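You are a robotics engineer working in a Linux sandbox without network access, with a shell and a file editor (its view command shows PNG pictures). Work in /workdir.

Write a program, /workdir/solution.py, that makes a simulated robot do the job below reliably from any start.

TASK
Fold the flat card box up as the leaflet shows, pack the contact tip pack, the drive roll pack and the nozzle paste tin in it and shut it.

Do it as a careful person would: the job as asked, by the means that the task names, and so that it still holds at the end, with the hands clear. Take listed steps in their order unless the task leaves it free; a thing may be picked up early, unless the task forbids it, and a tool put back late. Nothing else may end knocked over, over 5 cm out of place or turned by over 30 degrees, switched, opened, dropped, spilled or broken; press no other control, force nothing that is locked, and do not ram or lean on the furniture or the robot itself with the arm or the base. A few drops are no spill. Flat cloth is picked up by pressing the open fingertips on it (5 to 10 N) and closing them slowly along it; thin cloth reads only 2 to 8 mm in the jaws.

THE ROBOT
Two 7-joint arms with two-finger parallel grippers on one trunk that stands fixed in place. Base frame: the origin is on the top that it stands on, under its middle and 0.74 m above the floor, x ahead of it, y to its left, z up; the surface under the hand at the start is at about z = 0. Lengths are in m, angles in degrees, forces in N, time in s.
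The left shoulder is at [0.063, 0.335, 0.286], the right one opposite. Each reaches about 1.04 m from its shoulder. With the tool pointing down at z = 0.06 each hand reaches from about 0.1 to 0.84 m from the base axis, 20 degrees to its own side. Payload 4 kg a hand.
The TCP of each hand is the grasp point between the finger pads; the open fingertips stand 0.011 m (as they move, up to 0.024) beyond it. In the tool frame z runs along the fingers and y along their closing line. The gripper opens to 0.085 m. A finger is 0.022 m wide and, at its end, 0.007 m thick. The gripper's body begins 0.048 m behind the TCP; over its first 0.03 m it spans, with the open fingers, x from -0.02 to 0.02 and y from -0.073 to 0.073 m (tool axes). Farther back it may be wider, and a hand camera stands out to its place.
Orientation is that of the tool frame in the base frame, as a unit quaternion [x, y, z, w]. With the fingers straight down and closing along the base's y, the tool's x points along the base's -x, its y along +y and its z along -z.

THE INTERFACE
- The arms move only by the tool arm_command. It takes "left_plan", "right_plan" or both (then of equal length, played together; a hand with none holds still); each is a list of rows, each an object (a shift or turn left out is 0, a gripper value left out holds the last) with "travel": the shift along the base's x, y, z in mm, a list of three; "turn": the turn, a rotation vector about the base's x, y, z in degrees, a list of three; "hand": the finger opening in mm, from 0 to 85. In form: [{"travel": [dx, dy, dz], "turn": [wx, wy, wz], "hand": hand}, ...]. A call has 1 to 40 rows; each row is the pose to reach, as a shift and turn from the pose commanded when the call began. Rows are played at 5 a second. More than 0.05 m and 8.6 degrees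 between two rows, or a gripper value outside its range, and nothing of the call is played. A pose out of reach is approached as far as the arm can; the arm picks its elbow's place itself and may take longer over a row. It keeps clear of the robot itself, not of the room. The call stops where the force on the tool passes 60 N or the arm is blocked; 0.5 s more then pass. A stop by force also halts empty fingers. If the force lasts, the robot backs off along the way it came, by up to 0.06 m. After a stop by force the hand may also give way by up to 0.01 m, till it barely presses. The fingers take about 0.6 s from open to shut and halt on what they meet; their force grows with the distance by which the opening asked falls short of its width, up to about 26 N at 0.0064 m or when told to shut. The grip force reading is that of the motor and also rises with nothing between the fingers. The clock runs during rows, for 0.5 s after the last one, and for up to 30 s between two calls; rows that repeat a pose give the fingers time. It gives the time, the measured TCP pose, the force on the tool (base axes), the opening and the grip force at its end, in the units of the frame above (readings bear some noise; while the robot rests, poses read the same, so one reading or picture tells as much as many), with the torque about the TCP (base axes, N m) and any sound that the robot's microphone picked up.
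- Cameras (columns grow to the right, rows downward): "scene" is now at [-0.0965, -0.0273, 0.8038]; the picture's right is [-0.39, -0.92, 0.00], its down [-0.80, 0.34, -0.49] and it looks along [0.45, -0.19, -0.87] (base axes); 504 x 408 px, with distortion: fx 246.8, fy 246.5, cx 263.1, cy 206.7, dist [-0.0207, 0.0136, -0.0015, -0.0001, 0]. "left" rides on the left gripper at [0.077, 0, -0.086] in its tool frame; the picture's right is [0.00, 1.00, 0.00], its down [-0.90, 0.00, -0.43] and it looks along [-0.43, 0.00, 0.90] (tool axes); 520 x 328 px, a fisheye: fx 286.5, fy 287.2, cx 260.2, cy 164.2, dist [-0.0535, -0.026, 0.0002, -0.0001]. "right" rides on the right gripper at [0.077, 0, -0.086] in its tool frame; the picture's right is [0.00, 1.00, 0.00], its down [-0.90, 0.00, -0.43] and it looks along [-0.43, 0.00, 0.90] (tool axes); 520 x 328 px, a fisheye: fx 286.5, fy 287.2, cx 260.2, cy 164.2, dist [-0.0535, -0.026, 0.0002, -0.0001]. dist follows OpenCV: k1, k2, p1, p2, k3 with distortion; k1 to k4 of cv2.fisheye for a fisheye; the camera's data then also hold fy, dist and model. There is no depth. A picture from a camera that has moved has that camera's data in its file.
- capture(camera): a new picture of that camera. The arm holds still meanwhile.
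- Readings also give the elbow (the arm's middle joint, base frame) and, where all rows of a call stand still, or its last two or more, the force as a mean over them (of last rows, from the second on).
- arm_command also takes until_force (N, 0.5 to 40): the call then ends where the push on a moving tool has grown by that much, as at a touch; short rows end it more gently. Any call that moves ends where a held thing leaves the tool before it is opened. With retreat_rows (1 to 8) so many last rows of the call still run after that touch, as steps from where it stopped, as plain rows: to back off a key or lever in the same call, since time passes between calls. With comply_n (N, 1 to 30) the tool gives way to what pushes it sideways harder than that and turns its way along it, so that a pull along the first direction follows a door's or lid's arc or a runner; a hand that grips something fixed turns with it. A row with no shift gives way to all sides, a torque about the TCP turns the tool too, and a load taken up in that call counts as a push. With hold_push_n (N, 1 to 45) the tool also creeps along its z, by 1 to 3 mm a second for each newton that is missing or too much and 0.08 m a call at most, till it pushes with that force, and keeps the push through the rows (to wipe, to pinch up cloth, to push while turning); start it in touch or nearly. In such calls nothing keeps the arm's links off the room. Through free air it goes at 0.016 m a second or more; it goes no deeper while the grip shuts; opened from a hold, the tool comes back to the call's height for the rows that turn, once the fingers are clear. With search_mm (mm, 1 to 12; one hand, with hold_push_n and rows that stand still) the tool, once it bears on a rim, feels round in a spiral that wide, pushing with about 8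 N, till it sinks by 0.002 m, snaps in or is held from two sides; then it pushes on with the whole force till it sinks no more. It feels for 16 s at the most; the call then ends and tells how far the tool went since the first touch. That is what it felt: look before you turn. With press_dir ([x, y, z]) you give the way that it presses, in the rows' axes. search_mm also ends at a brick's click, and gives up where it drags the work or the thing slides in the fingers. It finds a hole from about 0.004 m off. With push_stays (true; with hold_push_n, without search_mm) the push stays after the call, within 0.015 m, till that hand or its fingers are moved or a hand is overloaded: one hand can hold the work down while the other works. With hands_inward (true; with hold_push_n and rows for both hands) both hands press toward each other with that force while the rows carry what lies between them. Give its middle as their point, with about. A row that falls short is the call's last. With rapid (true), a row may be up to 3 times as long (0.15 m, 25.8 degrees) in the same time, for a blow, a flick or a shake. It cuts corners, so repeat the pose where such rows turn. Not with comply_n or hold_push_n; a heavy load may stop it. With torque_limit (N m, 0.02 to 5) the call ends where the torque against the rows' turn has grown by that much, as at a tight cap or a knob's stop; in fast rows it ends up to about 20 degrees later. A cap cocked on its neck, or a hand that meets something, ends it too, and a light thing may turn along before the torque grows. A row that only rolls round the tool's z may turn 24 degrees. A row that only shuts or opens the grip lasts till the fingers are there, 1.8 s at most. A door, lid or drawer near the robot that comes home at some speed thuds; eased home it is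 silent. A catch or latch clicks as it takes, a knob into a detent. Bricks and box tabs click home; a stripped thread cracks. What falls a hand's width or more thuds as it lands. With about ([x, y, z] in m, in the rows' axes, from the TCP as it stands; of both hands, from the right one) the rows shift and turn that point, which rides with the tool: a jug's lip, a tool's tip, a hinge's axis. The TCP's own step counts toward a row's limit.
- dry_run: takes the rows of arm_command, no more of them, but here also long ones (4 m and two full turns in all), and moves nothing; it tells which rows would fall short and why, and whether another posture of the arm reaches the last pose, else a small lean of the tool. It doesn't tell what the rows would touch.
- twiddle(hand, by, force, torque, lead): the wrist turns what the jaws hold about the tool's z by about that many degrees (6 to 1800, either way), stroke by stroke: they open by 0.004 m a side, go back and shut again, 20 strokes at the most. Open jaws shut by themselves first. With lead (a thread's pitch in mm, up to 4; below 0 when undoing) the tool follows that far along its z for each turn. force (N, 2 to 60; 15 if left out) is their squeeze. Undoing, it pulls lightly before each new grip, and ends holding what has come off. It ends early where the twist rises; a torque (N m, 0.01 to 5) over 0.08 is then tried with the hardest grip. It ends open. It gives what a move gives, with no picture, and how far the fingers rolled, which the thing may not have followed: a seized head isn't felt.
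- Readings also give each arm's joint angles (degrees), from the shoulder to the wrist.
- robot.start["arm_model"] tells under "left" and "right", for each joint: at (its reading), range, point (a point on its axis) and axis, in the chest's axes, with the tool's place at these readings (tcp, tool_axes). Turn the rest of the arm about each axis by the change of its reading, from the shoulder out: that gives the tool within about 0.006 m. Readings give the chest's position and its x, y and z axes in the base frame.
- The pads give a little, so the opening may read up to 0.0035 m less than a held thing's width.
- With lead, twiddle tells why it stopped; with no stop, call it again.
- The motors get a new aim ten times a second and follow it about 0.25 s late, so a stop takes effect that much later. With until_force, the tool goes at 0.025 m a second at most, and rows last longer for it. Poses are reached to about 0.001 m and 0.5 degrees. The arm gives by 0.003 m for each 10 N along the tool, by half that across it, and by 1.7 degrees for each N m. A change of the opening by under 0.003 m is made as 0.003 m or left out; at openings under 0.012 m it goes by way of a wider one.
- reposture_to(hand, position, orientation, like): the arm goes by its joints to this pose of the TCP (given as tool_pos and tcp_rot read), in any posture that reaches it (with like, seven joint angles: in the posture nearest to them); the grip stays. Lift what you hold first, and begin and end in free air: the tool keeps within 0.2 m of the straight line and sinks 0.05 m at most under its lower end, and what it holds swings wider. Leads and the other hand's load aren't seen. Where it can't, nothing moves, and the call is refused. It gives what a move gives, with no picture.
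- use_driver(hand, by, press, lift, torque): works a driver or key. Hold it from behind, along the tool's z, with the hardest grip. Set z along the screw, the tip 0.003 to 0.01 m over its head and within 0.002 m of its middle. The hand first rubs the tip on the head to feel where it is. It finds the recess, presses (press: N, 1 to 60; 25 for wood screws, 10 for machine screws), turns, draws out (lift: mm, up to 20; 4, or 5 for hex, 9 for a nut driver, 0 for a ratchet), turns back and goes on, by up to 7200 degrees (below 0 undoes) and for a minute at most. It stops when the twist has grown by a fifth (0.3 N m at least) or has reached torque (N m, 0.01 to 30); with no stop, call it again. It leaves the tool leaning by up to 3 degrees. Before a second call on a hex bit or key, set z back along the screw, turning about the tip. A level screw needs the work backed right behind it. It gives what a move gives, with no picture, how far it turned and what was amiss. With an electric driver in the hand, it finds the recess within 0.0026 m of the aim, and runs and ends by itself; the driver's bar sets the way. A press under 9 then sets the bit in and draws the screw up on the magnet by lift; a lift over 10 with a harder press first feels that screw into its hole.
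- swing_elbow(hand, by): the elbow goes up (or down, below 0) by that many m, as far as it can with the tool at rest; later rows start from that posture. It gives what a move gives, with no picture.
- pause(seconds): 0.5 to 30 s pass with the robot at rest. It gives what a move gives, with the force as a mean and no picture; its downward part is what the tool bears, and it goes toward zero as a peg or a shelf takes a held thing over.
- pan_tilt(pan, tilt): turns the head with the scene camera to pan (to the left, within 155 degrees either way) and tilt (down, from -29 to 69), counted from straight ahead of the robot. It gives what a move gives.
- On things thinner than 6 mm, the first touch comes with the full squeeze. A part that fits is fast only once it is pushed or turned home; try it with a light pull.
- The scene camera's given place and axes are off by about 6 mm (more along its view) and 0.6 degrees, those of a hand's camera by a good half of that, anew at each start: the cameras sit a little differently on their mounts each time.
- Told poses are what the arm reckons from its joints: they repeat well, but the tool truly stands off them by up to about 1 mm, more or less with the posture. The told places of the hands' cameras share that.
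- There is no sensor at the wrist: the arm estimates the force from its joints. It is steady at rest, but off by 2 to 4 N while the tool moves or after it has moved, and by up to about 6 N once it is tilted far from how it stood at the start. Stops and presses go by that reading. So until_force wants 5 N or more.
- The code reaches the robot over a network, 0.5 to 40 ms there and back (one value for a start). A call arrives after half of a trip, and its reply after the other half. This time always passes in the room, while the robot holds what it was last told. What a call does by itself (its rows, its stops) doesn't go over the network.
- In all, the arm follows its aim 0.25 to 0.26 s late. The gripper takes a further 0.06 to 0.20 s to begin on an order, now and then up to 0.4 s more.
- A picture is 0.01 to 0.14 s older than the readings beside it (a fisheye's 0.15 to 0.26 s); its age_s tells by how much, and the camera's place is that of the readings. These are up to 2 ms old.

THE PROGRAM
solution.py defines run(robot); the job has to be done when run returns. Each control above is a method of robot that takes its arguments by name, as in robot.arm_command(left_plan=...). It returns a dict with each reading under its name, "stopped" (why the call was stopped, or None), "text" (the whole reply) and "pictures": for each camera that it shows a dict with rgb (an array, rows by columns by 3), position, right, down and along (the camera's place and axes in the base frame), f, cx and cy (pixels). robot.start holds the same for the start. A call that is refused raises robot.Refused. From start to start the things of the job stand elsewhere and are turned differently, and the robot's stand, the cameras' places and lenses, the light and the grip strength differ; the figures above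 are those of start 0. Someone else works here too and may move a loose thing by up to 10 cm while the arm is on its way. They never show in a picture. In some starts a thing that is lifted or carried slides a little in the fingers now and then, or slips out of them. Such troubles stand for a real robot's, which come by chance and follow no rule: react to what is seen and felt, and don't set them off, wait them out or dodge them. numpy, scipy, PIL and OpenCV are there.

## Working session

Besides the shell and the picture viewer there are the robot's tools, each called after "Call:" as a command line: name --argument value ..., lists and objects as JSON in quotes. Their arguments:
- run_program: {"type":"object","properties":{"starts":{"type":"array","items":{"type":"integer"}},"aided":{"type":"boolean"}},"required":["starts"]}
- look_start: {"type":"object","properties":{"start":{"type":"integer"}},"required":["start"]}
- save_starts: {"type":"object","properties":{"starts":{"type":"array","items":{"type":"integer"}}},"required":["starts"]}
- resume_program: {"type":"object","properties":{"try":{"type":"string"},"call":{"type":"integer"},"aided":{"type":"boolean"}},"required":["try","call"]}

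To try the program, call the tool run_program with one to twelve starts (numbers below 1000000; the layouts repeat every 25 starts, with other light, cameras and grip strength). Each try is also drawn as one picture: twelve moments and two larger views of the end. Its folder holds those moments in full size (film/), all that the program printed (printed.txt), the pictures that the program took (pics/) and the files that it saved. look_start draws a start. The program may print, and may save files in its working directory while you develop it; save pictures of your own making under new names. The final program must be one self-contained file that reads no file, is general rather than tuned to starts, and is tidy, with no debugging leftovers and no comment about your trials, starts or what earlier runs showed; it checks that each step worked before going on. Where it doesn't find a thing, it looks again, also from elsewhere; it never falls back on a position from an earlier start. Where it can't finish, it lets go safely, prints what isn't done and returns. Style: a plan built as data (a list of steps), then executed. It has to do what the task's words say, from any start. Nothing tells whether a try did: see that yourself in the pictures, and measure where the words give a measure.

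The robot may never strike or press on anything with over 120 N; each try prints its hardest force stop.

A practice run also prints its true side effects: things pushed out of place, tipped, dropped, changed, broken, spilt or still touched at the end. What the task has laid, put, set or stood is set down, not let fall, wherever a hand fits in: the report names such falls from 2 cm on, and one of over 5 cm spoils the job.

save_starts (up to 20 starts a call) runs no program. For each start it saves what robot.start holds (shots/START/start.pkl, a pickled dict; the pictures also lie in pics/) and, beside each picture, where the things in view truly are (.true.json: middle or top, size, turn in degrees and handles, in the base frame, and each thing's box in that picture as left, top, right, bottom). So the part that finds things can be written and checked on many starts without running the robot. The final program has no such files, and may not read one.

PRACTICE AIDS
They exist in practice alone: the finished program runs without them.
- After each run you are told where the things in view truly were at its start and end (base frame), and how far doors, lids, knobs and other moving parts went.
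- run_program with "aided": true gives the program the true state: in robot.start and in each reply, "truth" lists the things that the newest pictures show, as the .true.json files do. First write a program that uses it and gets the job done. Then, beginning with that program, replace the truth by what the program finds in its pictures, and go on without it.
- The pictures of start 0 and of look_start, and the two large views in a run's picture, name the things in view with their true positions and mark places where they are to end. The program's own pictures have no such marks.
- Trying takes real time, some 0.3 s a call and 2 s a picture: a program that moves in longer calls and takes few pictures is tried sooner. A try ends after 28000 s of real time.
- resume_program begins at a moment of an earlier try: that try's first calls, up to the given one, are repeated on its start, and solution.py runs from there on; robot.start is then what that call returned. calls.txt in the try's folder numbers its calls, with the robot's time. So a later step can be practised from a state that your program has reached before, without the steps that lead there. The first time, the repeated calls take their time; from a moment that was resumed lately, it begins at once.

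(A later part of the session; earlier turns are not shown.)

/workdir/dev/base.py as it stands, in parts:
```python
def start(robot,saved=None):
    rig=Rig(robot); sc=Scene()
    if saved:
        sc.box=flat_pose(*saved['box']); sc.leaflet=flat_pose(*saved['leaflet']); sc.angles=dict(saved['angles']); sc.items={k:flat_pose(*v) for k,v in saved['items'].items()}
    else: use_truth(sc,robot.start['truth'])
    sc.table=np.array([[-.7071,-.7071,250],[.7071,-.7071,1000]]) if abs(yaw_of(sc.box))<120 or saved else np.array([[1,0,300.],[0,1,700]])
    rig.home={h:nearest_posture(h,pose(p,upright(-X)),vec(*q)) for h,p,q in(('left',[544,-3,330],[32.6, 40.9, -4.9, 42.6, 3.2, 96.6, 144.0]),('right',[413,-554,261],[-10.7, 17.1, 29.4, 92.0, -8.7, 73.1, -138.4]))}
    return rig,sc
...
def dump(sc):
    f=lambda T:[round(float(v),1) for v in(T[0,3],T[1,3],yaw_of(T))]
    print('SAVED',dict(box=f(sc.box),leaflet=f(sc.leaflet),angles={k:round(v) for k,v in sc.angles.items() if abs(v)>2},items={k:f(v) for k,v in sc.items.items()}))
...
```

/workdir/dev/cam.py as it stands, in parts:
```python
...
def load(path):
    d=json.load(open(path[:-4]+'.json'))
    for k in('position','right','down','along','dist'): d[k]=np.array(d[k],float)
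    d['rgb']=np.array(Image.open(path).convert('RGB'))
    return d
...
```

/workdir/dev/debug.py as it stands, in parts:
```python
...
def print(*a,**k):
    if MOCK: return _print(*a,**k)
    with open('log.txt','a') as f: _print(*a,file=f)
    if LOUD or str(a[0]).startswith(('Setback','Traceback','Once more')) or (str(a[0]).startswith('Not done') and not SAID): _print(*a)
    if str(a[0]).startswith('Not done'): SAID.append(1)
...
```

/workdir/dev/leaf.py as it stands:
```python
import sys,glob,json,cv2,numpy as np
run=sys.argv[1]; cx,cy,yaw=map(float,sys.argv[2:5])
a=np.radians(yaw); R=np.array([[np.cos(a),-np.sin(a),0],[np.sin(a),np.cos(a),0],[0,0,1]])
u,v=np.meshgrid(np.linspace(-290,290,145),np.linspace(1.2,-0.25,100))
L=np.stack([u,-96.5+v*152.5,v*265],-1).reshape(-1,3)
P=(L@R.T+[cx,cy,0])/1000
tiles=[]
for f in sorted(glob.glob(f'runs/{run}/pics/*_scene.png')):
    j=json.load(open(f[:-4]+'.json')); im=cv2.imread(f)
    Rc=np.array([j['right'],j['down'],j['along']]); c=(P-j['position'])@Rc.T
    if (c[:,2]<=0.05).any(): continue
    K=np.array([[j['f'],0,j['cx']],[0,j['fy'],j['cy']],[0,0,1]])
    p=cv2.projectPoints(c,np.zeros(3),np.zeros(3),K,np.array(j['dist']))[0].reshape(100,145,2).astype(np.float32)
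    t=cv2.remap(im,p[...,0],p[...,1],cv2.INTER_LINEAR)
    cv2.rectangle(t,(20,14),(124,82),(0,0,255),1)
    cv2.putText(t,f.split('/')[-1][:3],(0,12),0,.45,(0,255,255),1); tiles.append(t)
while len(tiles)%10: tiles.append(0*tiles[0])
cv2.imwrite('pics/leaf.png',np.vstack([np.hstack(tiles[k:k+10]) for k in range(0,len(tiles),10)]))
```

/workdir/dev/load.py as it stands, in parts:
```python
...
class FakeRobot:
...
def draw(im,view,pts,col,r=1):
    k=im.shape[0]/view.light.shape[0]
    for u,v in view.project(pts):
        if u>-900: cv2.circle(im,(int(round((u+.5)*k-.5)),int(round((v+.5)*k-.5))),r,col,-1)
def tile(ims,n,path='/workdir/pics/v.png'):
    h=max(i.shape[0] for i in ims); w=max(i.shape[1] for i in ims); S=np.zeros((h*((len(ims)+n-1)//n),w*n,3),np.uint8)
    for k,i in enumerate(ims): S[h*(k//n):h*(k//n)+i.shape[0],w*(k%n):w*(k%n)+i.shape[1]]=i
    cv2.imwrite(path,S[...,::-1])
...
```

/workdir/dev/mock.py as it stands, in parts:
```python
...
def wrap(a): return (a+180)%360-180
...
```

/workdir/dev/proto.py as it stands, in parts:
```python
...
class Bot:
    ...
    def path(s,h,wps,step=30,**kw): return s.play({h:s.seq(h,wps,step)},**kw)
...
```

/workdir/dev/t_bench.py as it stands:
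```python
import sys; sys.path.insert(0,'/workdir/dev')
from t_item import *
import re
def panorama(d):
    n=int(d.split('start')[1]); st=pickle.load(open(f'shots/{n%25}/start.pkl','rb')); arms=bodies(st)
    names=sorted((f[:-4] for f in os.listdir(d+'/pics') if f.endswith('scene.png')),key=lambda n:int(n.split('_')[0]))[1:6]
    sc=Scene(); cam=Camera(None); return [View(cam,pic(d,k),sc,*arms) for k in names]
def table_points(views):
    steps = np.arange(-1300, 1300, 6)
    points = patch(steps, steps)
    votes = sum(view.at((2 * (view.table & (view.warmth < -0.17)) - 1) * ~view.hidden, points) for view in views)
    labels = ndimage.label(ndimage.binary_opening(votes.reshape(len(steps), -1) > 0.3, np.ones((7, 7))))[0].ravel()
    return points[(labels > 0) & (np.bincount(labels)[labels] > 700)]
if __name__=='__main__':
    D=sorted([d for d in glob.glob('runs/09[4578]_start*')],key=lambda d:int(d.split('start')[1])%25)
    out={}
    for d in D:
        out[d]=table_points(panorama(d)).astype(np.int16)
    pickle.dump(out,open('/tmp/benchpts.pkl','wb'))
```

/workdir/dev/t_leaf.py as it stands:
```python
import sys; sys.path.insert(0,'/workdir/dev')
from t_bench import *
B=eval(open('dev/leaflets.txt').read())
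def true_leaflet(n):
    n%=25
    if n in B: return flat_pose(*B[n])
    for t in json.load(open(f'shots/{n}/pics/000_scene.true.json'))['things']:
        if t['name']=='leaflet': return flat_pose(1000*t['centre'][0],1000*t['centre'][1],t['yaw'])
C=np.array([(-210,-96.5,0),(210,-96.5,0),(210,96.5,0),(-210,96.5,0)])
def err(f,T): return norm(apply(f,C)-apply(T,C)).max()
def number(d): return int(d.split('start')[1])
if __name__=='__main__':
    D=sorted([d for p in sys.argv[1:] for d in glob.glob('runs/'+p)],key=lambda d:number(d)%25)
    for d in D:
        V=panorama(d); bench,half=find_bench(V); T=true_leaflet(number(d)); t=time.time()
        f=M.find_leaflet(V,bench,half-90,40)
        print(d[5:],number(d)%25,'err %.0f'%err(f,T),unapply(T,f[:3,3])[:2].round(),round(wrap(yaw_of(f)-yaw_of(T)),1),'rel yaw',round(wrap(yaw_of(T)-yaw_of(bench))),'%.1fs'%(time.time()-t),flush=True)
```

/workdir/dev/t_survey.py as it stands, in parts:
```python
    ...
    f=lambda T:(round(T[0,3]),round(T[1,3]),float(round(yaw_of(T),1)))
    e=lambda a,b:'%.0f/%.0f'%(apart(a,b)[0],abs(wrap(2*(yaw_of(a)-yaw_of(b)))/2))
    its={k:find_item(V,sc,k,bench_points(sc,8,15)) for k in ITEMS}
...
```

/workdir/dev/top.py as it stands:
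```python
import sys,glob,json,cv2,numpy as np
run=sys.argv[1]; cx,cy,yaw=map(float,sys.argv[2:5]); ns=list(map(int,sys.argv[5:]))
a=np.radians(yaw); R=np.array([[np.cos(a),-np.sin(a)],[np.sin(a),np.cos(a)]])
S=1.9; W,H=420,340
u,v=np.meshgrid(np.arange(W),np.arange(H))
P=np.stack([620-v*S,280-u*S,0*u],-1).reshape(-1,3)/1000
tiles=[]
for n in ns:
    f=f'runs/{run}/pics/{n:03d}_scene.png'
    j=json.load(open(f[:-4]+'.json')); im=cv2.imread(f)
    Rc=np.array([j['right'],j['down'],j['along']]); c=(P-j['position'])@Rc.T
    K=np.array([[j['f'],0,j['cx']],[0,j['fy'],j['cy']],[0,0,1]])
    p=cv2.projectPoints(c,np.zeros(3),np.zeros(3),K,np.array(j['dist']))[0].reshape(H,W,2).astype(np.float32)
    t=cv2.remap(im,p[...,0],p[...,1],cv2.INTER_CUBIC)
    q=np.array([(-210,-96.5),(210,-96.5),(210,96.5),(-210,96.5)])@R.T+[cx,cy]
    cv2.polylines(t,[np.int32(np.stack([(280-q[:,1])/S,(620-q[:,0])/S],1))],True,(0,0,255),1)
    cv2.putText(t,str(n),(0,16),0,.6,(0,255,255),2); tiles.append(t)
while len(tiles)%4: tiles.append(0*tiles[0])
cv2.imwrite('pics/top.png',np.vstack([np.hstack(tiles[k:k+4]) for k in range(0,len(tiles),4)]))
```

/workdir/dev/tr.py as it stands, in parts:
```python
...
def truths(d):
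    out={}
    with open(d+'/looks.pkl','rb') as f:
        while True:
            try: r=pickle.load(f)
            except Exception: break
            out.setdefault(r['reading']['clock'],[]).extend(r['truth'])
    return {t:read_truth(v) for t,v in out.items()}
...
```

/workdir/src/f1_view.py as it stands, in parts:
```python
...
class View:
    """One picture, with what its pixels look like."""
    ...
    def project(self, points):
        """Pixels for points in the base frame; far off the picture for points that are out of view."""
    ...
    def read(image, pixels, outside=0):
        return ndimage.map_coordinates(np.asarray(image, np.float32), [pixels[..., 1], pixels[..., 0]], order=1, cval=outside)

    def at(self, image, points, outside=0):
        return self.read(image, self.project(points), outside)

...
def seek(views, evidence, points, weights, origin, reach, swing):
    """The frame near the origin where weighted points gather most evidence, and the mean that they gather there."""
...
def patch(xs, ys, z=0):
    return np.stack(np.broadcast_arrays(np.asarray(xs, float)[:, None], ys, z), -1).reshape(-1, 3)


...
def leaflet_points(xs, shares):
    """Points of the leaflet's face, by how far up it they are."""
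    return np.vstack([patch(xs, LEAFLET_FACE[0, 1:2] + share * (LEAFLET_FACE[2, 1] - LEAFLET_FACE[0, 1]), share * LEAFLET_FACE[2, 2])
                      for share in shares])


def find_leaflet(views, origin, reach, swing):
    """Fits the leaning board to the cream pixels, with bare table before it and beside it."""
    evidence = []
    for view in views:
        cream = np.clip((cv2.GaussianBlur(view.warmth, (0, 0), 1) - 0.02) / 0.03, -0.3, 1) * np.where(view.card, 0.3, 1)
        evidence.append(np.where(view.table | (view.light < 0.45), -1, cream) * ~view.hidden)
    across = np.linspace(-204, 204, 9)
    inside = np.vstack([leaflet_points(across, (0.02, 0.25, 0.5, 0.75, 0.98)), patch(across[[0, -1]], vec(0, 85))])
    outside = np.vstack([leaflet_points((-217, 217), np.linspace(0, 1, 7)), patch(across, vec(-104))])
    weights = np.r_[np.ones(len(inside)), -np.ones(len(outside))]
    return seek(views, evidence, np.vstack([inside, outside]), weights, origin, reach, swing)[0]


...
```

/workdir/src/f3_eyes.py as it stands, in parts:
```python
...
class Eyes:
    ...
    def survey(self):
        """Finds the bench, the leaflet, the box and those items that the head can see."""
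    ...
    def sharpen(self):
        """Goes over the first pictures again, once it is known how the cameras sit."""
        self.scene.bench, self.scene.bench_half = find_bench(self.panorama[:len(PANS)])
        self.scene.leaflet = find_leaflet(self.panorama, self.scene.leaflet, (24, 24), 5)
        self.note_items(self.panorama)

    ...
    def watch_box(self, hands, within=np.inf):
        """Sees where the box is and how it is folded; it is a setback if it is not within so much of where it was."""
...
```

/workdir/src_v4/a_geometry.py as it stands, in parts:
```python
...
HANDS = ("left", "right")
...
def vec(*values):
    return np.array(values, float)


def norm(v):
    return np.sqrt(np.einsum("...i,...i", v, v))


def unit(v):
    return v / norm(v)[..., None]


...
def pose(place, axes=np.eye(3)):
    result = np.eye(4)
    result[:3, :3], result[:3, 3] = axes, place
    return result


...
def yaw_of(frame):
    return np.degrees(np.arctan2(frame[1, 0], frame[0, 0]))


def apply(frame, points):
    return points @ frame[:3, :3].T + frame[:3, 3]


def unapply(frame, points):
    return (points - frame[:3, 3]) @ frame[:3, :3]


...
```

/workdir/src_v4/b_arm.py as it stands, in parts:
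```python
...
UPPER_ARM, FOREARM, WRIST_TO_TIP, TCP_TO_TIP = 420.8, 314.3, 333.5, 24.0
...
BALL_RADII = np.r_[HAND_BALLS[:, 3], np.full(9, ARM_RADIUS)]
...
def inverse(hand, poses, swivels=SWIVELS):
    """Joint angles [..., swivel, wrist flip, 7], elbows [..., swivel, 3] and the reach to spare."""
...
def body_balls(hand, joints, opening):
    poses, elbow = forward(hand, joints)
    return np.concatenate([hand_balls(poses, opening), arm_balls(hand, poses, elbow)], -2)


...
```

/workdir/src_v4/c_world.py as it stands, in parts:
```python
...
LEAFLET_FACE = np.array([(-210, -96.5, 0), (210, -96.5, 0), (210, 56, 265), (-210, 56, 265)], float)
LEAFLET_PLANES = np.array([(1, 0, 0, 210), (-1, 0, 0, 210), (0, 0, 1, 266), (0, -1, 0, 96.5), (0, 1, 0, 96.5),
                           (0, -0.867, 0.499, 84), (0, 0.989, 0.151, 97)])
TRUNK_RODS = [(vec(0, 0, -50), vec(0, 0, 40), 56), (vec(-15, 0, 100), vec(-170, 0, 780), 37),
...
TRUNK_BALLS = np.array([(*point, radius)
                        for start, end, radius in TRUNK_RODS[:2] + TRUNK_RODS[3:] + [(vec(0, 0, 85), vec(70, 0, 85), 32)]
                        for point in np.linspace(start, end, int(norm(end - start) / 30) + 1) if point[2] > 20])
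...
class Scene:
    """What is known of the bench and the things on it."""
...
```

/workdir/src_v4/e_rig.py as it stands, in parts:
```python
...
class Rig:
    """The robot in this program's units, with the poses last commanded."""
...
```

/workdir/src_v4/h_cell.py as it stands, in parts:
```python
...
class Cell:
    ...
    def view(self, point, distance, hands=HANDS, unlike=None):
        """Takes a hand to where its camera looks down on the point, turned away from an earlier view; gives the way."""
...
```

```bash
cd /workdir && export OMP_NUM_THREADS=1 OPENBLAS_NUM_THREADS=1 && cat > dev/t_leaf2.py <<'E'
import sys; sys.path.insert(0,'/workdir/dev')
from t_leaf import *
def hand_pose(p):
    cam=pose(1000*np.array(p['position']),np.column_stack([p[k] for k in('right','down','along')]))
    rel=pose(vec(77,0,-86-TCP_TO_TIP),np.column_stack([(0,1,0),unit(vec(-.9,0,-.43)),unit(vec(-.43,0,.9))]))
    return cam@np.linalg.inv(rel)
def recs(d):
    """Start-up pictures with the balls that hide."""
    if os.path.exists(d+'/looks.pkl'):
        out=[]
        with open(d+'/looks.pkl','rb') as f:
            while len(out)<13:
                r=pickle.load(f); r['pic']['rgb']=cv2.imdecode(r['pic']['rgb'],1); rig=Rig(FakeRobot(r['reading']))
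                out.append((r['cam'],r['pic'],{h:rig.body(h) for h in HANDS}))
        return out
    st=pickle.load(open(f'shots/{number(d)%25}/start.pkl','rb')); rig=Rig(FakeRobot(st)); body={h:rig.body(h) for h in HANDS}
    names=sorted((f[:-4] for f in os.listdir(d+'/pics') if f.endswith('png')),key=lambda n:int(n.split('_')[0]))[3:16]; out=[]
    for n in names:
        p=pic(d,n); c=n.split('_')[1]
        if c!='scene':
            q=inverse(c,hand_pose(p),np.array([0.]))[0].reshape(-1,7)[0]; body={**body,c:body_balls(c,q,85)}
        out.append((c,p,body))
    return out
class Replay(Eyes):
    def mk(s,r):
        c,p,body=r
        balls=np.vstack([np.column_stack([body[h],BALL_RADII])[np.r_[:10] if h==c else np.r_[:len(BALL_RADII)]] for h in HANDS]+[TRUNK_BALLS])
        return M.View(s.tracker.cameras[c],p,s.scene,balls[:,:3],balls[:,3]+3)
    def look(s,point,hands): return [s.mk(r) for r in s.group]
    def look_round(s): s.panorama=[s.mk(r) for r in s.pan]
M.log_box=M.log_items=M.log_leads=M.log=lambda *a:None
def replay(d):
    R=recs(d); sc=Scene(); E=Replay(None,sc); E.pan=R[:5]; E.survey(); first=sc.leaflet
    for k in range(5,13,2): E.group=R[k:k+2]; E.panorama.append(E.watch_box([])[0])
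    E.sharpen(); return E,first
def runs(pats): return sorted([d for p in pats for d in glob.glob('runs/'+p)],key=lambda d:number(d)%25)
if __name__=='__main__':
    os.makedirs('/tmp/su',exist_ok=True)
    for d in runs(sys.argv[1:]):
        try: E,first=replay(d)
        except Exception as e: print(d,repr(e)); continue
        T=true_leaflet(number(d)); f=E.scene.leaflet
        pickle.dump(dict(mounts={k:c.mount for k,c in E.tracker.cameras.items()},bench=E.scene.bench,half=E.scene.bench_half,first=first,second=f),open('/tmp/su/'+d[5:]+'.pkl','wb'))
        print(d[5:],number(d)%25,'err %.0f -> %.0f'%(err(first,T),err(f,T)),unapply(T,f[:3,3])[:2].round(),round(wrap(yaw_of(f)-yaw_of(T)),1),flush=True)
E
(python3 dev/t_leaf2.py '099_*' '100_*' '094_*' '084_*' > /tmp/l1.txt 2>&1 &); python3 dev/t_leaf2.py '101_*' '098_*' '097_*' '095_*' > /tmp/l2.txt; sleep 25; cat /tmp/l1.txt /tmp/l2.txt | sort -k6 -n -r | head -45; cat /tmp/l1.txt /tmp/l2.txt | wc -l
```

```text
099_start32002 2 err 67 -> 82 [-52.  -6.] -9.7
095_start8182 7 err 101 -> 82 [-79.   1.] 1.3
100_start44014 14 err 74 -> 77 [51. -7.] 8.7
097_start212 12 err 71 -> 75 [-47. -51.] -1.3
100_start42012 12 err 68 -> 63 [-37. -47.] 0.8
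084_start100 0 err 52 -> 58 [-19. -41.] 3.2
099_start30000 0 err 59 -> 54 [-17. -40.] 2.7
084_start122 22 err 57 -> 49 [  8. -46.] 0.8
099_start37007 7 err 66 -> 48 [-12.  -5.] -9.1
094_start136 11 err 84 -> 48 [-48.   5.] 0.0
101_start59004 4 err 56 -> 44 [ -9. -26.] 4.2
098_start21520 20 err 15 -> 18 [-9. 14.] 0.3
100_start50020 20 err 14 -> 16 [-7. 13.] -0.4
084_start120 20 err 17 -> 15 [-8. 13.] -0.0
098_start14338 13 err 11 -> 11 [-2.  7.] -0.9
095_start4078 3 err 9 -> 11 [6. 5.] -0.7
101_start52022 22 err 15 -> 10 [6. 3.] -0.8
097_start10234 9 err 20 -> 10 [ 9. -1.] 0.8
095_start10234 9 err 19 -> 10 [ 9. -1.] 0.7
084_start113 13 err 5 -> 10 [-2.  7.] -0.8
101_start60005 5 err 14 -> 9 [2. 5.] -0.9
097_start213 13 err 11 -> 9 [2. 7.] -0.5
094_start137 12 err 14 -> 9 [6. 6.] -0.2
100_start46016 16 err 3 -> 8 [-3.  1.] -1.3
094_start128 3 err 8 -> 8 [3. 4.] -0.7
084_start117 17 err 7 -> 8 [-5.  4.] -0.6
084_start114 14 err 57 -> 8 [4. 4.] -0.5
100_start43013 13 err 9 -> 7 [1. 5.] -0.6
100_start41011 11 err 4 -> 7 [4. 5.] -0.1
099_start39009 9 err 22 -> 7 [ 5. -4.] -0.4
099_start36006 6 err 10 -> 7 [3. 4.] -0.4
099_start33003 3 err 10 -> 7 [4. 4.] -0.4
098_start16390 15 err 6 -> 7 [4. 5.] -0.3
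097_start217 17 err 11 -> 7 [-2.  4.] -0.5
094_start129 4 err 6 -> 7 [6. 2.] -0.3
084_start119 19 err 13 -> 7 [3. 3.] 0.7
101_start61006 6 err 21 -> 6 [5. 3.] 0.1
101_start58003 3 err 12 -> 6 [3. 4.] 0.2
101_start56001 1 err 4 -> 6 [4. 4.] 0.3
100_start51021 21 err 8 -> 6 [3. 4.] -0.2
100_start47017 17 err 12 -> 6 [-1.  5.] -0.2
099_start34004 4 err 5 -> 6 [4. 3.] -0.1
098_start20494 19 err 10 -> 6 [3. 2.] 0.5
098_start18442 17 err 8 -> 6 [-3.  3.] -0.5
097_start7156 6 err 13 -> 6 [-0.  5.] -0.3
96
```

```bash
cd /workdir && export OMP_NUM_THREADS=1 OPENBLAS_NUM_THREADS=1 && cat > dev/t_leaf3.py <<'E'
import sys; sys.path.insert(0,'/workdir/dev')
from t_leaf2 import *
def load(d):
    S=pickle.load(open('/tmp/su/'+d[5:]+'.pkl','rb')); R=recs(d); sc=Scene(); E=Replay(None,sc); V=[]
    for k,r in enumerate(R):
        v=E.mk(r)
        if k<5 or r[0]!='scene': V.append(v)
    return E,V,S
def calibrate(E,S):
    for k,c in E.tracker.cameras.items(): c.mount=S['mounts'][k]
def evid(view):
    cream = np.clip((cv2.GaussianBlur(view.warmth, (0, 0), 1) - 0.02) / 0.03, -0.3, 1) * np.where(view.card, 0.3, 1)
    return (np.where(view.table | (view.light < 0.45), -1, cream) * ~view.hidden).astype(np.float32)
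across = np.linspace(-204, 204, 9)
inside = np.vstack([leaflet_points(across, (0.02, 0.25, 0.5, 0.75, 0.98)), patch(across[[0, -1]], vec(0, 85))])
outside = np.vstack([leaflet_points((-217, 217), np.linspace(0, 1, 7)), patch(across, vec(-104))])
def score(V,f): return sum(v.at(evid(v),apply(f,inside)).sum()-v.at(evid(v),apply(f,outside)).sum() for v in V)
if __name__=='__main__':
    ims=[]
    for n in ['099_start32002','095_start8182','100_start44014','097_start212','100_start42012','099_start30000','094_start136','101_start61006']:
        d='runs/'+n; E,V,S=load(d); T=true_leaflet(number(d)); near=M.find_leaflet(V[:5],T,(12,12),3)
        print(n,'head: found %.0f near truth %.0f (err %.0f)'%(score(V[:5],S['first']),score(V[:5],near),err(near,T)),end=' ')
        calibrate(E,S); near=M.find_leaflet(V,T,(12,12),3); print('all: found %.0f near truth %.0f (err %.0f)'%(score(V,S['second']),score(V,near),err(near,T)))
        v=max(V[:5],key=lambda v:v.at(np.ones(v.light.shape),apply(T,inside)).sum()-1e-3*norm(v.project(T[None,:3,3])[0]-250))
        a=v.rgb.astype(np.uint8).copy(); b=np.repeat(np.uint8(127+127*evid(v))[...,None],3,2)
        draw(b,v,apply(S['first'],outside),(255,0,0),2); draw(b,v,apply(T,outside),(0,255,0),2); ims+= [cv2.resize(a,(400,324)),cv2.resize(b,(400,324))]
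    tile(ims,4)
E
python3 dev/t_leaf3.py
```

```text
099_start32002 head: found 70 near truth 88 (err 8) all: found 94 near truth 144 (err 5)
095_start8182 head: found 71 near truth 73 (err 15) all: found 109 near truth 134 (err 8)
100_start44014 head: found 74 near truth 85 (err 5) all: found 98 near truth 126 (err 6)
097_start212 head: found 89 near truth 91 (err 15) all: found 114 near truth 153 (err 5)
100_start42012 head: found 69 near truth 62 (err 16) all: found 80 near truth 112 (err 7)
099_start30000 head: found 102 near truth 95 (err 25) all: found 133 near truth 180 (err 3)
094_start136 head: found 79 near truth 80 (err 19) all: found 155 near truth 193 (err 7)
101_start61006 head: found 91 near truth 91 (err 21) all: found 174 near truth 174 (err 6)
```

View /workdir/pics/v.png

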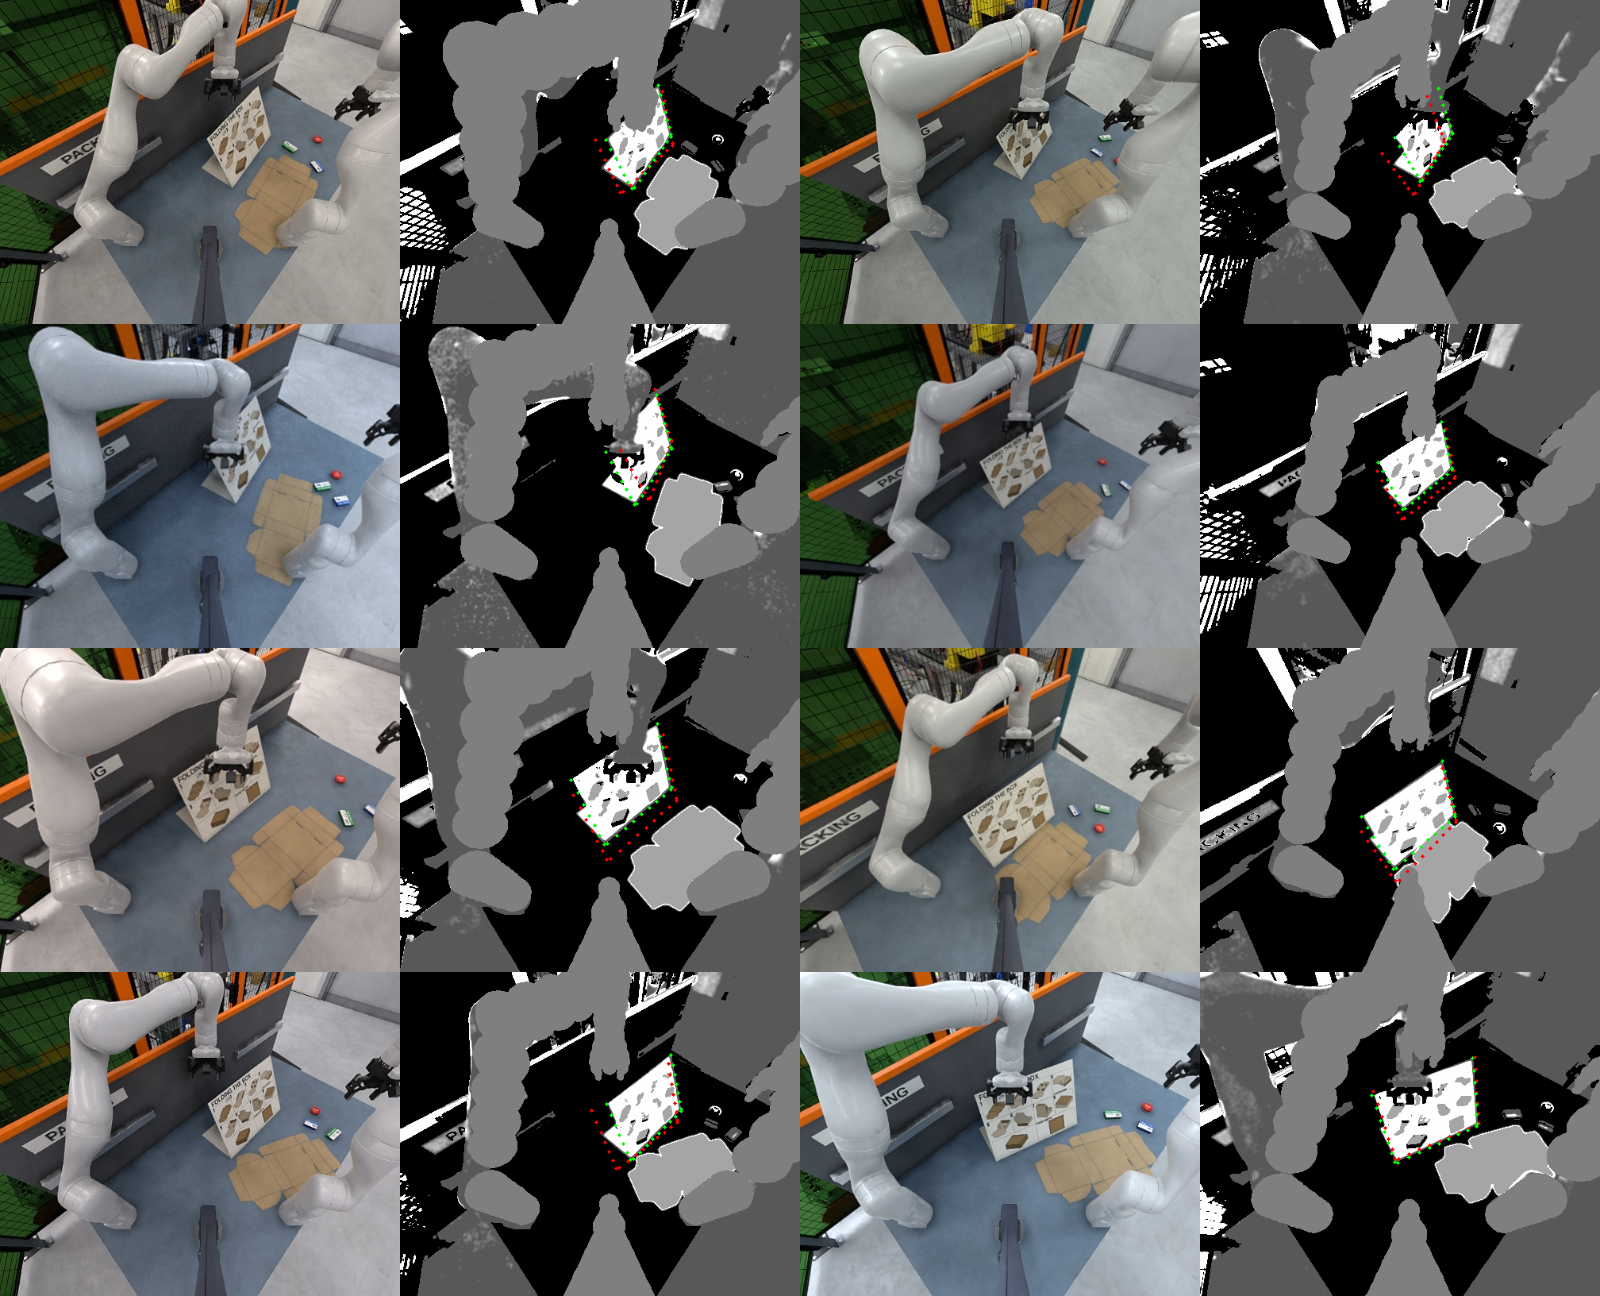

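```bash
cd /workdir && export OMP_NUM_THREADS=1 OPENBLAS_NUM_THREADS=1 && python3 dev/t_leaf2.py '079_*' '077_*' > /tmp/l3.txt; sort -k6 -n -r /tmp/l3.txt | head -4
cat > dev/t_leaf4.py <<'E'
import sys; sys.path.insert(0,'/workdir/dev')
from t_leaf3 import *
def model(kind):
    if kind=='old': return inside,outside
    xs=np.r_[-205,-195,np.linspace(-180,180,7),195,205]
    ins=np.vstack([leaflet_points(xs,(0.015,0.05,0.12,0.3,0.5,0.7,0.88,0.95,0.985)),patch(xs[[0,1,-2,-1]],vec(-40,20,70,88))])
    front=patch(xs,vec(-103,-115))
    top=leaflet_points(xs,(1.02,1.06))
    sides=leaflet_points((-228,-216,216,228),(0,0.03))
    if kind=='in': return ins,front
    if kind=='top': return ins,np.vstack([front,top,sides])
def fit(V,ev,origin,reach,swing,kind,again):
    a,b=model(kind); P=np.vstack([a,b]); w=np.r_[np.ones(len(a)),-np.ones(len(b))]
    f=seek(V,ev,P,w,origin,reach,swing)[0]
    for _ in range(again): f=seek(V,ev,P,w,f,(80,80),12)[0]
    return f
out={}
for d in runs(sys.argv[2:]):
    if not os.path.exists('/tmp/su/'+d[5:]+'.pkl'): continue
    E,V,S=load(d); T=true_leaflet(number(d)); ev=[evid(v) for v in V]; row={}
    firsts={k:fit(V[:5],ev[:5],S['bench'],S['half']-90,40,k,0) for k in('old','in','top')}
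    calibrate(E,S)
    for k,f in firsts.items():
        g=fit(V,ev,f,(100,100),15,k,0); row[k]=(err(f,T),err(g,T),*unapply(T,g[:3,3])[:2])
        h=fit(V[:5],ev[:5],f,(100,100),15,k,0); row[k]+=(err(h,T),)
    out[d]=row
pickle.dump(out,open(sys.argv[1],'wb'))
E
(python3 dev/t_leaf4.py /tmp/a.pkl '099_*' '100_*' '094_*' '084_*' '077_*' > /tmp/l1.txt 2>&1 &); timeout 500 python3 dev/t_leaf4.py /tmp/b.pkl '101_*' '098_*' '097_*' '095_*' '079_*'; sleep 15; cat /tmp/l1.txt
cat > /tmp/s.py <<'E'
import pickle,numpy as np
o={**pickle.load(open('/tmp/a.pkl','rb')),**pickle.load(open('/tmp/b.pkl','rb'))}; print(len(o))
for k in next(iter(o.values())):
    a=np.array([r[k] for r in o.values()])
    print(k,'first',np.percentile(a[:,0],(50,90,97,100)).round(),'second',np.percentile(a[:,1],(50,90,97,100)).round(),'bias',np.median(a[:,2:4],0).round(1),'head cal',np.percentile(a[:,4],(50,90,97,100)).round(),[(d[5:],round(r[k][1])) for d,r in o.items() if r[k][1]>12])
E
python3 /tmp/s.py
```

```text
077_start0 0 err 71 -> 48 [-22. -38.] 1.0
079_start109 9 err 20 -> 9 [ 5. -2.] 0.9
079_start115 15 err 9 -> 8 [4. 4.] -0.4
079_start112 12 err 11 -> 8 [5. 4.] 0.4
116
old first [ 11.  23.  91. 103.] second [ 6. 10. 20. 76.] bias [2.2 3.3] head cal [ 6. 12. 50. 95.] [('099_start37007', 22), ('100_start50020', 16), ('084_start120', 16), ('101_start59004', 51), ('098_start13312', 65), ('079_start112', 76), ('098_start21520', 18)]
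in first [12. 21. 24. 29.] second [ 7. 10. 12. 20.] bias [2.6 3.7] head cal [ 8. 13. 16. 20.] [('100_start50020', 20), ('084_start120', 20), ('097_start217', 12), ('098_start21520', 19)]
top first [11. 19. 22. 29.] second [ 6. 10. 13. 19.] bias [2.2 3.1] head cal [ 8. 11. 14. 19.] [('100_start50020', 15), ('084_start120', 15), ('098_start18442', 14), ('098_start21520', 19)]
```

```bash
cd /workdir && export OMP_NUM_THREADS=1 OPENBLAS_NUM_THREADS=1 && cat > dev/leaf2.py <<'E'
import sys; sys.path.insert(0,'/workdir/dev')
from t_leaf3 import *
# when does the leaflet's front edge / face shift? local fit in every head picture
d='runs/'+sys.argv[1]; E,V,S=load(d); calibrate(E,S); T=true_leaflet(number(d))
names=sorted((f[:-4] for f in os.listdir(d+'/pics') if f.endswith('scene.png')),key=lambda n:int(n.split('_')[0]))
xs=np.linspace(-200,200,21); out=[]
for n in names[6:]:
    v=M.View(E.tracker.cameras['scene'],pic(d,n),E.scene,np.zeros((1,3))+1e4,np.ones(1))
    ys=np.arange(-135,-60,1.); P=apply(T,patch(xs,ys)); t=v.at(v.table*1.,P).reshape(21,-1); c=v.at((evid(v)>.6)*1.*~v.card,P).reshape(21,-1)
    e=[ys[t[k].nonzero()[0].max()] if t[k].max()>.5 and t[k].nonzero()[0].max()<68 and c[k,t[k].nonzero()[0].max()+5]>.5 else np.nan for k in range(21)]
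    out.append(n[:3]+':'+('%.0f/%.0f'%(np.nanmedian(e[:10]),np.nanmedian(e[11:]))))
print(' '.join(out))
E
python3 -W ignore dev/leaf2.py 100_start49019; python3 -c "
import json
print([t for t in json.load(open('/workdir/shots/19/pics/000_scene.true.json'))['things'] if t['name']=='leaflet'])"
```

```text
026:-104/-101 033:-104/nan 042:nan/-100 050:-104/-100 060:nan/nan 082:nan/nan 096:-104/-100 107:-104/-100 126:-104/-101 140:-104/-102 147:-104/-100 156:-104/nan 171:-104/nan 179:nan/-100 194:-104/-100 199:-104/-100 207:-104/-100 215:-104/nan 229:-104/nan 241:nan/-102 256:-104/-100 264:-104/-100 275:-104/-100 294:-104/nan 320:-104/nan 330:-104/-100 338:-104/nan 346:-104/nan 364:-104/nan 375:-104/nan 383:-104/nan 395:-104/nan 405:nan/-100 424:nan/-101 436:nan/-100 445:-104/nan 456:-104/nan 463:-104/-102 471:nan/nan 480:nan/nan 498:nan/nan 510:nan/nan 517:-106/nan 529:-107/-102 537:-107/-102 541:-107/-102 549:-107/nan 557:-107/-101 563:nan/nan 576:nan/nan 584:nan/nan 588:nan/nan 596:nan/nan 608:nan/nan 616:nan/nan 620:nan/nan 629:nan/nan 647:-105/nan
[{'name': 'leaflet', 'centre': [0.505, -0.148, 0.133], 'size': [0.42, 0.193, 0.265], 'yaw': -35.0, 'tilt': 0, 'foot_top_z': [0.0, 0.265], 'box': [145, 132, 226, 269]}]
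```

```bash
cd /workdir && python3 - <<'E'
import cv2,numpy as np
ns=[456,463,471,480,498,510,517,557,563,576,608,629]
ims=[]
for n in ns:
    im=cv2.imread(f'runs/100_start49019/pics/{n:03d}_scene.png'); im=cv2.resize(im[70:350,60:410],(400,320))
    cv2.putText(im,str(n),(5,20),0,.7,(0,0,255),2); ims.append(im)
cv2.imwrite('pics/x1.png',np.vstack([np.hstack(ims[k:k+4]) for k in range(0,12,4)]))
E
sed -n 1,32p src/b_arm.py
```

```text
# ---------------------------------------------------------------- the arms

SHOULDER = {"left": vec(60, 330, 285.8), "right": vec(60, -330, 285.8)}
JOINT_SIGN = {"left": vec(-1, 1, 1, 1, 1, 1, 1), "right": vec(1, 1, -1, 1, -1, 1, -1)}
JOINT_LOW = vec(-175, -126, -175, 2, -175, -117, -175)
JOINT_HIGH = vec(175, 126, 175, 145, 175, 117, 175)
UPPER_ARM, FOREARM, WRIST_TO_TIP, TCP_TO_TIP = 420.8, 314.3, 333.5, 24.0
SWIVELS = vec(0, -15, 15, -30, 30, -50, 50)
ARM_RADIUS = 50
LENS_PLACE, LENS_AXIS = vec(77, 0, -110), vec(-0.43, 0, 0.9)

# Balls that cover the hand: x, y, distance behind the tip, radius, share of the opening added to y.
HAND_BALLS = np.array(
    [(0, side * y, back, radius, side * share) for side in (-1, 1) for y, back, radius, share in
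     ((3.5, 10, 10, .5), (4, 29, 12, .5), (12, 52, 18, .5), (40, 84, 24, .13), (32, 108, 26, .15))]
    + [(0, 0, 85, 24, 0), (0, 0, 135, 41, 0), (-38, 0, 127, 24, 0), (78, 0, 124, 25, 0), (57, -24, 178, 30, 0),
       (57, 24, 178, 30, 0), (0, 0, 185, 47, 0), (0, 0, 235, 48, 0), (0, 0, 285, 50, 0), (0, 0, 333, 54, 0)])
BALL_RADII = np.r_[HAND_BALLS[:, 3], np.full(9, ARM_RADIUS)]


def tip_retreat(opening):
    """How far the fingertips draw back along the hand as they open."""
    return 57.15 * (0.9947 - np.sqrt(1 - (opening / 114.3 - 0.103) ** 2))


def swing(first, second):
    """Rotation about z by one angle and then about y by another, in radians."""
    return spin_matrix(first, 0, 1) @ spin_matrix(second, 2, 0)


def forward(hand, joints):
    """Hand poses and elbows for joint angles."""
```

View /workdir/pics/x1.png

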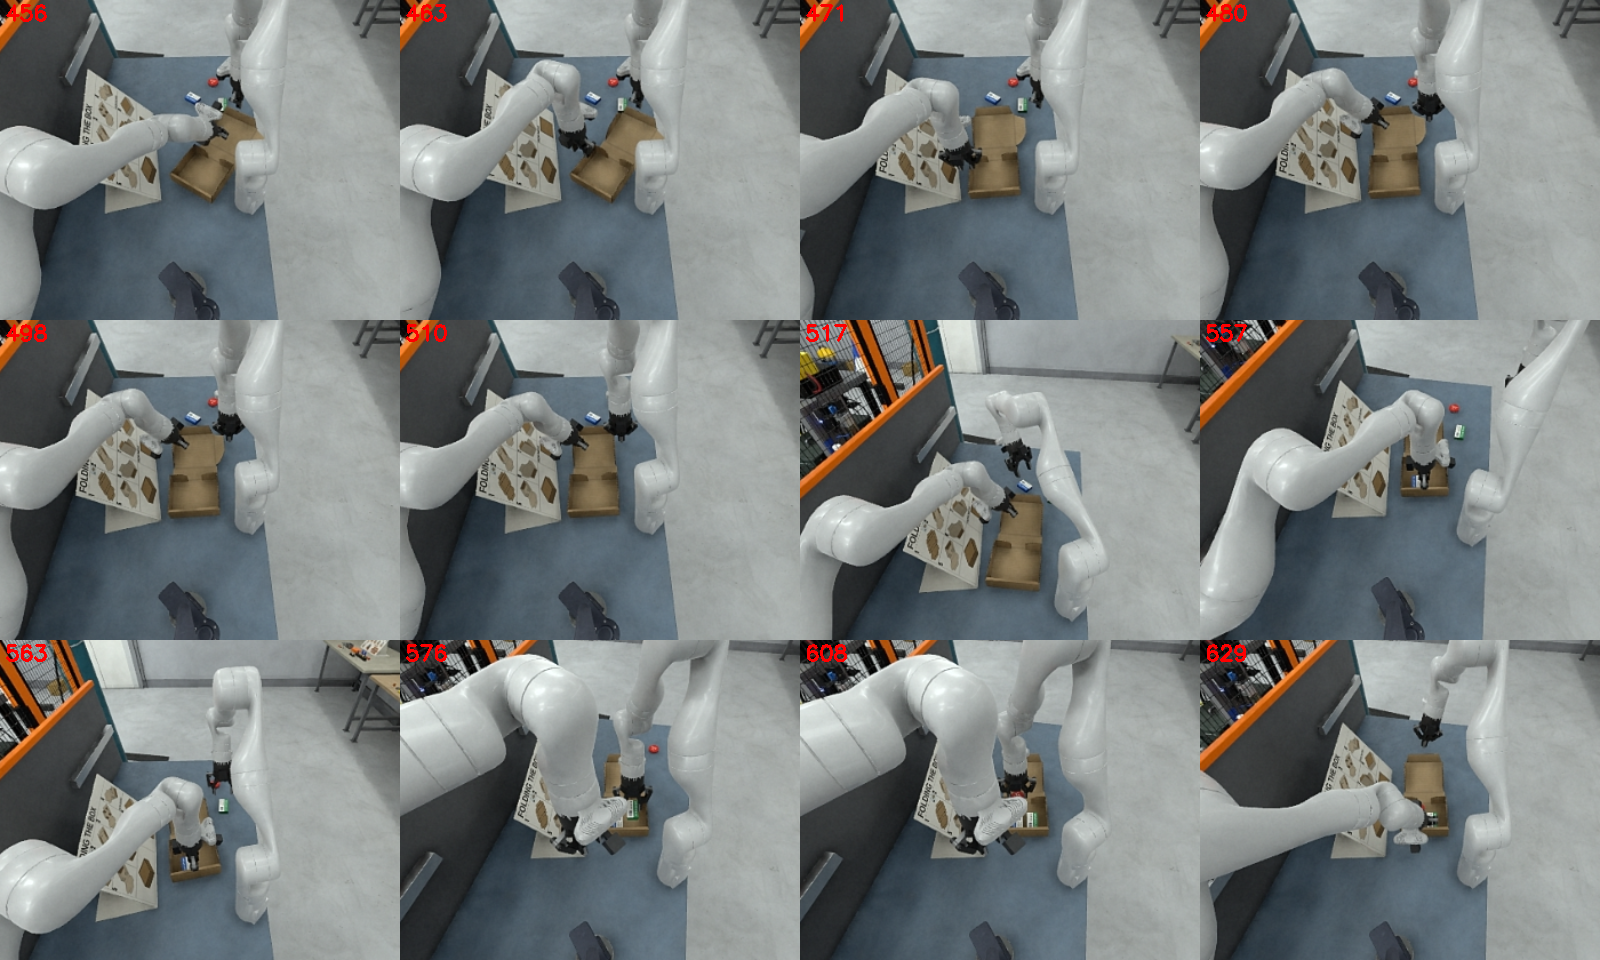

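```bash
cd /workdir && export OMP_NUM_THREADS=1 OPENBLAS_NUM_THREADS=1 && cp -r src src_v5 && python3 - <<'E'
import re
def sub(f,a,b):
    s=open(f).read(); assert s.count(a)==1,(f,a); open(f,'w').write(s.replace(a,b))
sub('src/f1_view.py','''"""Fits the leaning board to the cream pixels, with bare table before it and beside it."""''','''"""Fits the leaning board to the cream pixels, with none before it, above it or beside its front corners."""''')
sub('src/f1_view.py','''    across = np.linspace(-204, 204, 9)
    inside = np.vstack([leaflet_points(across, (0.02, 0.25, 0.5, 0.75, 0.98)), patch(across[[0, -1]], vec(0, 85))])
    outside = np.vstack([leaflet_points((-217, 217), np.linspace(0, 1, 7)), patch(across, vec(-104))])
''','''    across = np.r_[-205, -195, np.linspace(-180, 180, 7), 195, 205]
    inside = np.vstack([leaflet_points(across, (0.015, 0.05, 0.12, 0.3, 0.5, 0.7, 0.88, 0.95, 0.985)),
                        patch(across[[0, 1, -2, -1]], vec(-40, 20, 70, 88))])
    outside = np.vstack([patch(across, vec(-103, -115)), leaflet_points(across, (1.02, 1.06)),
                         leaflet_points((-228, -216, 216, 228), (0, 0.03))])
''')
sub('src/f3_eyes.py','self.scene.leaflet, (24, 24), 5)','self.scene.leaflet, (100, 100), 15)')
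sub('src/c_world.py','(0, -1, 0, 96.5), (0, 1, 0, 96.5),\n                           (0, -0.867, 0.499, 84)','(0, -1, 0, 99.5), (0, 1, 0, 96.5),\n                           (0, -0.867, 0.499, 87)')
E
(python3 dev/t_leaf2.py '099_*' '100_*' '094_*' '084_*' '077_*' > /tmp/l1.txt 2>&1 &); python3 dev/t_leaf2.py '101_*' '098_*' '097_*' '095_*' '079_*' > /tmp/l2.txt; sleep 15; cat /tmp/l1.txt /tmp/l2.txt | sort -k6 -n -r | head -8; cat /tmp/l1.txt /tmp/l2.txt | wc -l; cat dev/allmock.sh dev/mk.sh; cat src/i_steps.py | sed -n 270,373p
```

```text
098_start21520 20 err 16 -> 19 [-9. 15.] 0.3
100_start50020 20 err 14 -> 15 [-6. 12.] 0.4
098_start18442 17 err 8 -> 14 [-6.  7.] -1.1
084_start120 20 err 17 -> 14 [-7. 13.] 0.0
098_start14338 13 err 17 -> 12 [-3.  7.] -1.0
100_start44014 14 err 11 -> 11 [5. 4.] 1.1
097_start217 17 err 13 -> 11 [-3.  7.] -0.9
097_start213 13 err 12 -> 11 [3. 8.] -0.4
116
#!/bin/bash
# dev/allmock.sh "STARTS" [faults]
S=${1:-$(seq 0 24)}; shift; echo $S | tr ' ' '\n' | xargs -P2 -I{} /workdir/dev/mk1.sh {} "$@"
#!/bin/bash
# dev build (real eyes, logs errors against truth when aided): dev/mk.sh [extra files]
cd /workdir; cat src/[a-i]*.py dev/debug.py "$@" > solution.py
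            way = cell.view(cell.scene.box[:3, 3], 270, unlike=way)
        cell.packed.pop(self.name, None)
        return False


class SetAside(Carry):
    """Moves an item that leaves too little room for other work, or that lies too awkwardly to be packed."""
    moved = False

    def __str__(self):
        return f"set the {self.name} aside"

    def crowding(self, scene):
        return set()

    def job(self, shape, scene):
        spots = bench_points(scene, 60)
        spots = spots[(scene.inset(spots) > 70) & (scene.distance(spots + 20 * Z) > 90) & (norm(spots - scene.box[:3, 3]) > 500)]
        now = scene.place_of(self.name)
        places = [(np.linalg.inv(scene.box) @ pose(spot, now[:3, :3]), norm(spot - now[:3, 3]) / 2000) for spot in spots]
        job = PackingJob(self.name, places, list(product((0, 1), (0, -20, 20, -38, 38))), self.tried, shape, scene)
        job.moves_with_box = False
        return job

    def deliver(self, cell, place):
        self.set_down(cell, place, 8)
        cell.scene.items[self.name], self.moved = cell.scene.box @ place.detail["item"], True

    def is_done(self, cell):
        return self.moved or self.name in cell.packed


def make_plan():
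    """The stages in the leaflet's order. The steps of one stage may be done in any order."""
    return [
        [RaiseSide(sx) for sx in (1, -1)],
        [FoldEar(sx, sy) for sx in (1, -1) for sy in (1, -1)],
        [RollFront()],
        [FoldLidEdge("bend the lid's flap up as a handle", "flap", (0, -25, 25), 94, 48, (36, 80))],
        [CreaseBack()],
        [FoldLidEdge("fold the lid's right wing", ("wing", 1), (20, 0), 161, 92, (86, 105)),
         FoldLidEdge("fold the lid's left wing", ("wing", -1), (-20, 0), 161, 92, (86, 105)),
         FoldLidEdge("fold the lid's flap", "flap", (0, -25, 25), 120, 65, (58, 76))],
        [Pack("contact tip pack", (-30, -25))],
        [Pack("drive roll pack", (30, -18))],
        [Pack("nozzle paste tin", (-24, 41))],
        [ShutLid()]]


def next_step(cell, plan, unmoved):
    """The step to do now and how. Items that leave no room for it are first set aside, if they are unmoved."""
    while True:
        crowding = plan[0][0].crowding(cell.scene) & unmoved
        step, choice = cell.prepare(plan[0], plan[1] if len(plan) > 1 else [], bool(crowding))
        if choice.work:
            return step, choice
        if crowding:
            plan.insert(0, [SetAside(name) for name in sorted(crowding)])
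            unmoved -= crowding
        elif isinstance(step, SetAside):
            del plan[0]
        else:
            cell.eyes.forget()
            unmoved.update(ITEMS)
            raise Trouble(f"the hands cannot get into place to {step}")


MOST_ATTEMPTS = 9


def execute(cell, plan):
    """Works through the plan, taking each step out of it once it is seen to be done."""
    attempts, unmoved = 0, set(ITEMS)
    while plan and attempts <= MOST_ATTEMPTS:
        save_state(cell, plan)
        try:
            cell.take_stock()
            step = next((step for step in plan[0] if step.is_done(cell)), None)
            if step:
                print(f"Done: {step}")
                log('   at', cell.rig.reading['clock'], cpu())
                cell.shape.update(step.result)
                plan[0].remove(step)
                plan[:], attempts = [stage for stage in plan if stage], attempts - 1 if isinstance(step, SetAside) else 0
                continue
            if attempts < MOST_ATTEMPTS:
                step, choice = next_step(cell, plan, unmoved)
                if step.tried:
                    print(f"Once more: {step}")
                step.perform(cell, choice)
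        except (Trouble, ValueError) as trouble:     # the latter comes from a search with nothing to choose from
            print(f"Setback: {trouble}")
            cell.let_go()
        attempts += 1


def run(robot):
    cell, plan = Cell(robot), make_plan()
    execute(cell, plan)
    with suppress(Trouble, ValueError):
        cell.stand_clear()
    for stage in plan:
        for step in stage:
            print(f"Not done: {step}")
```

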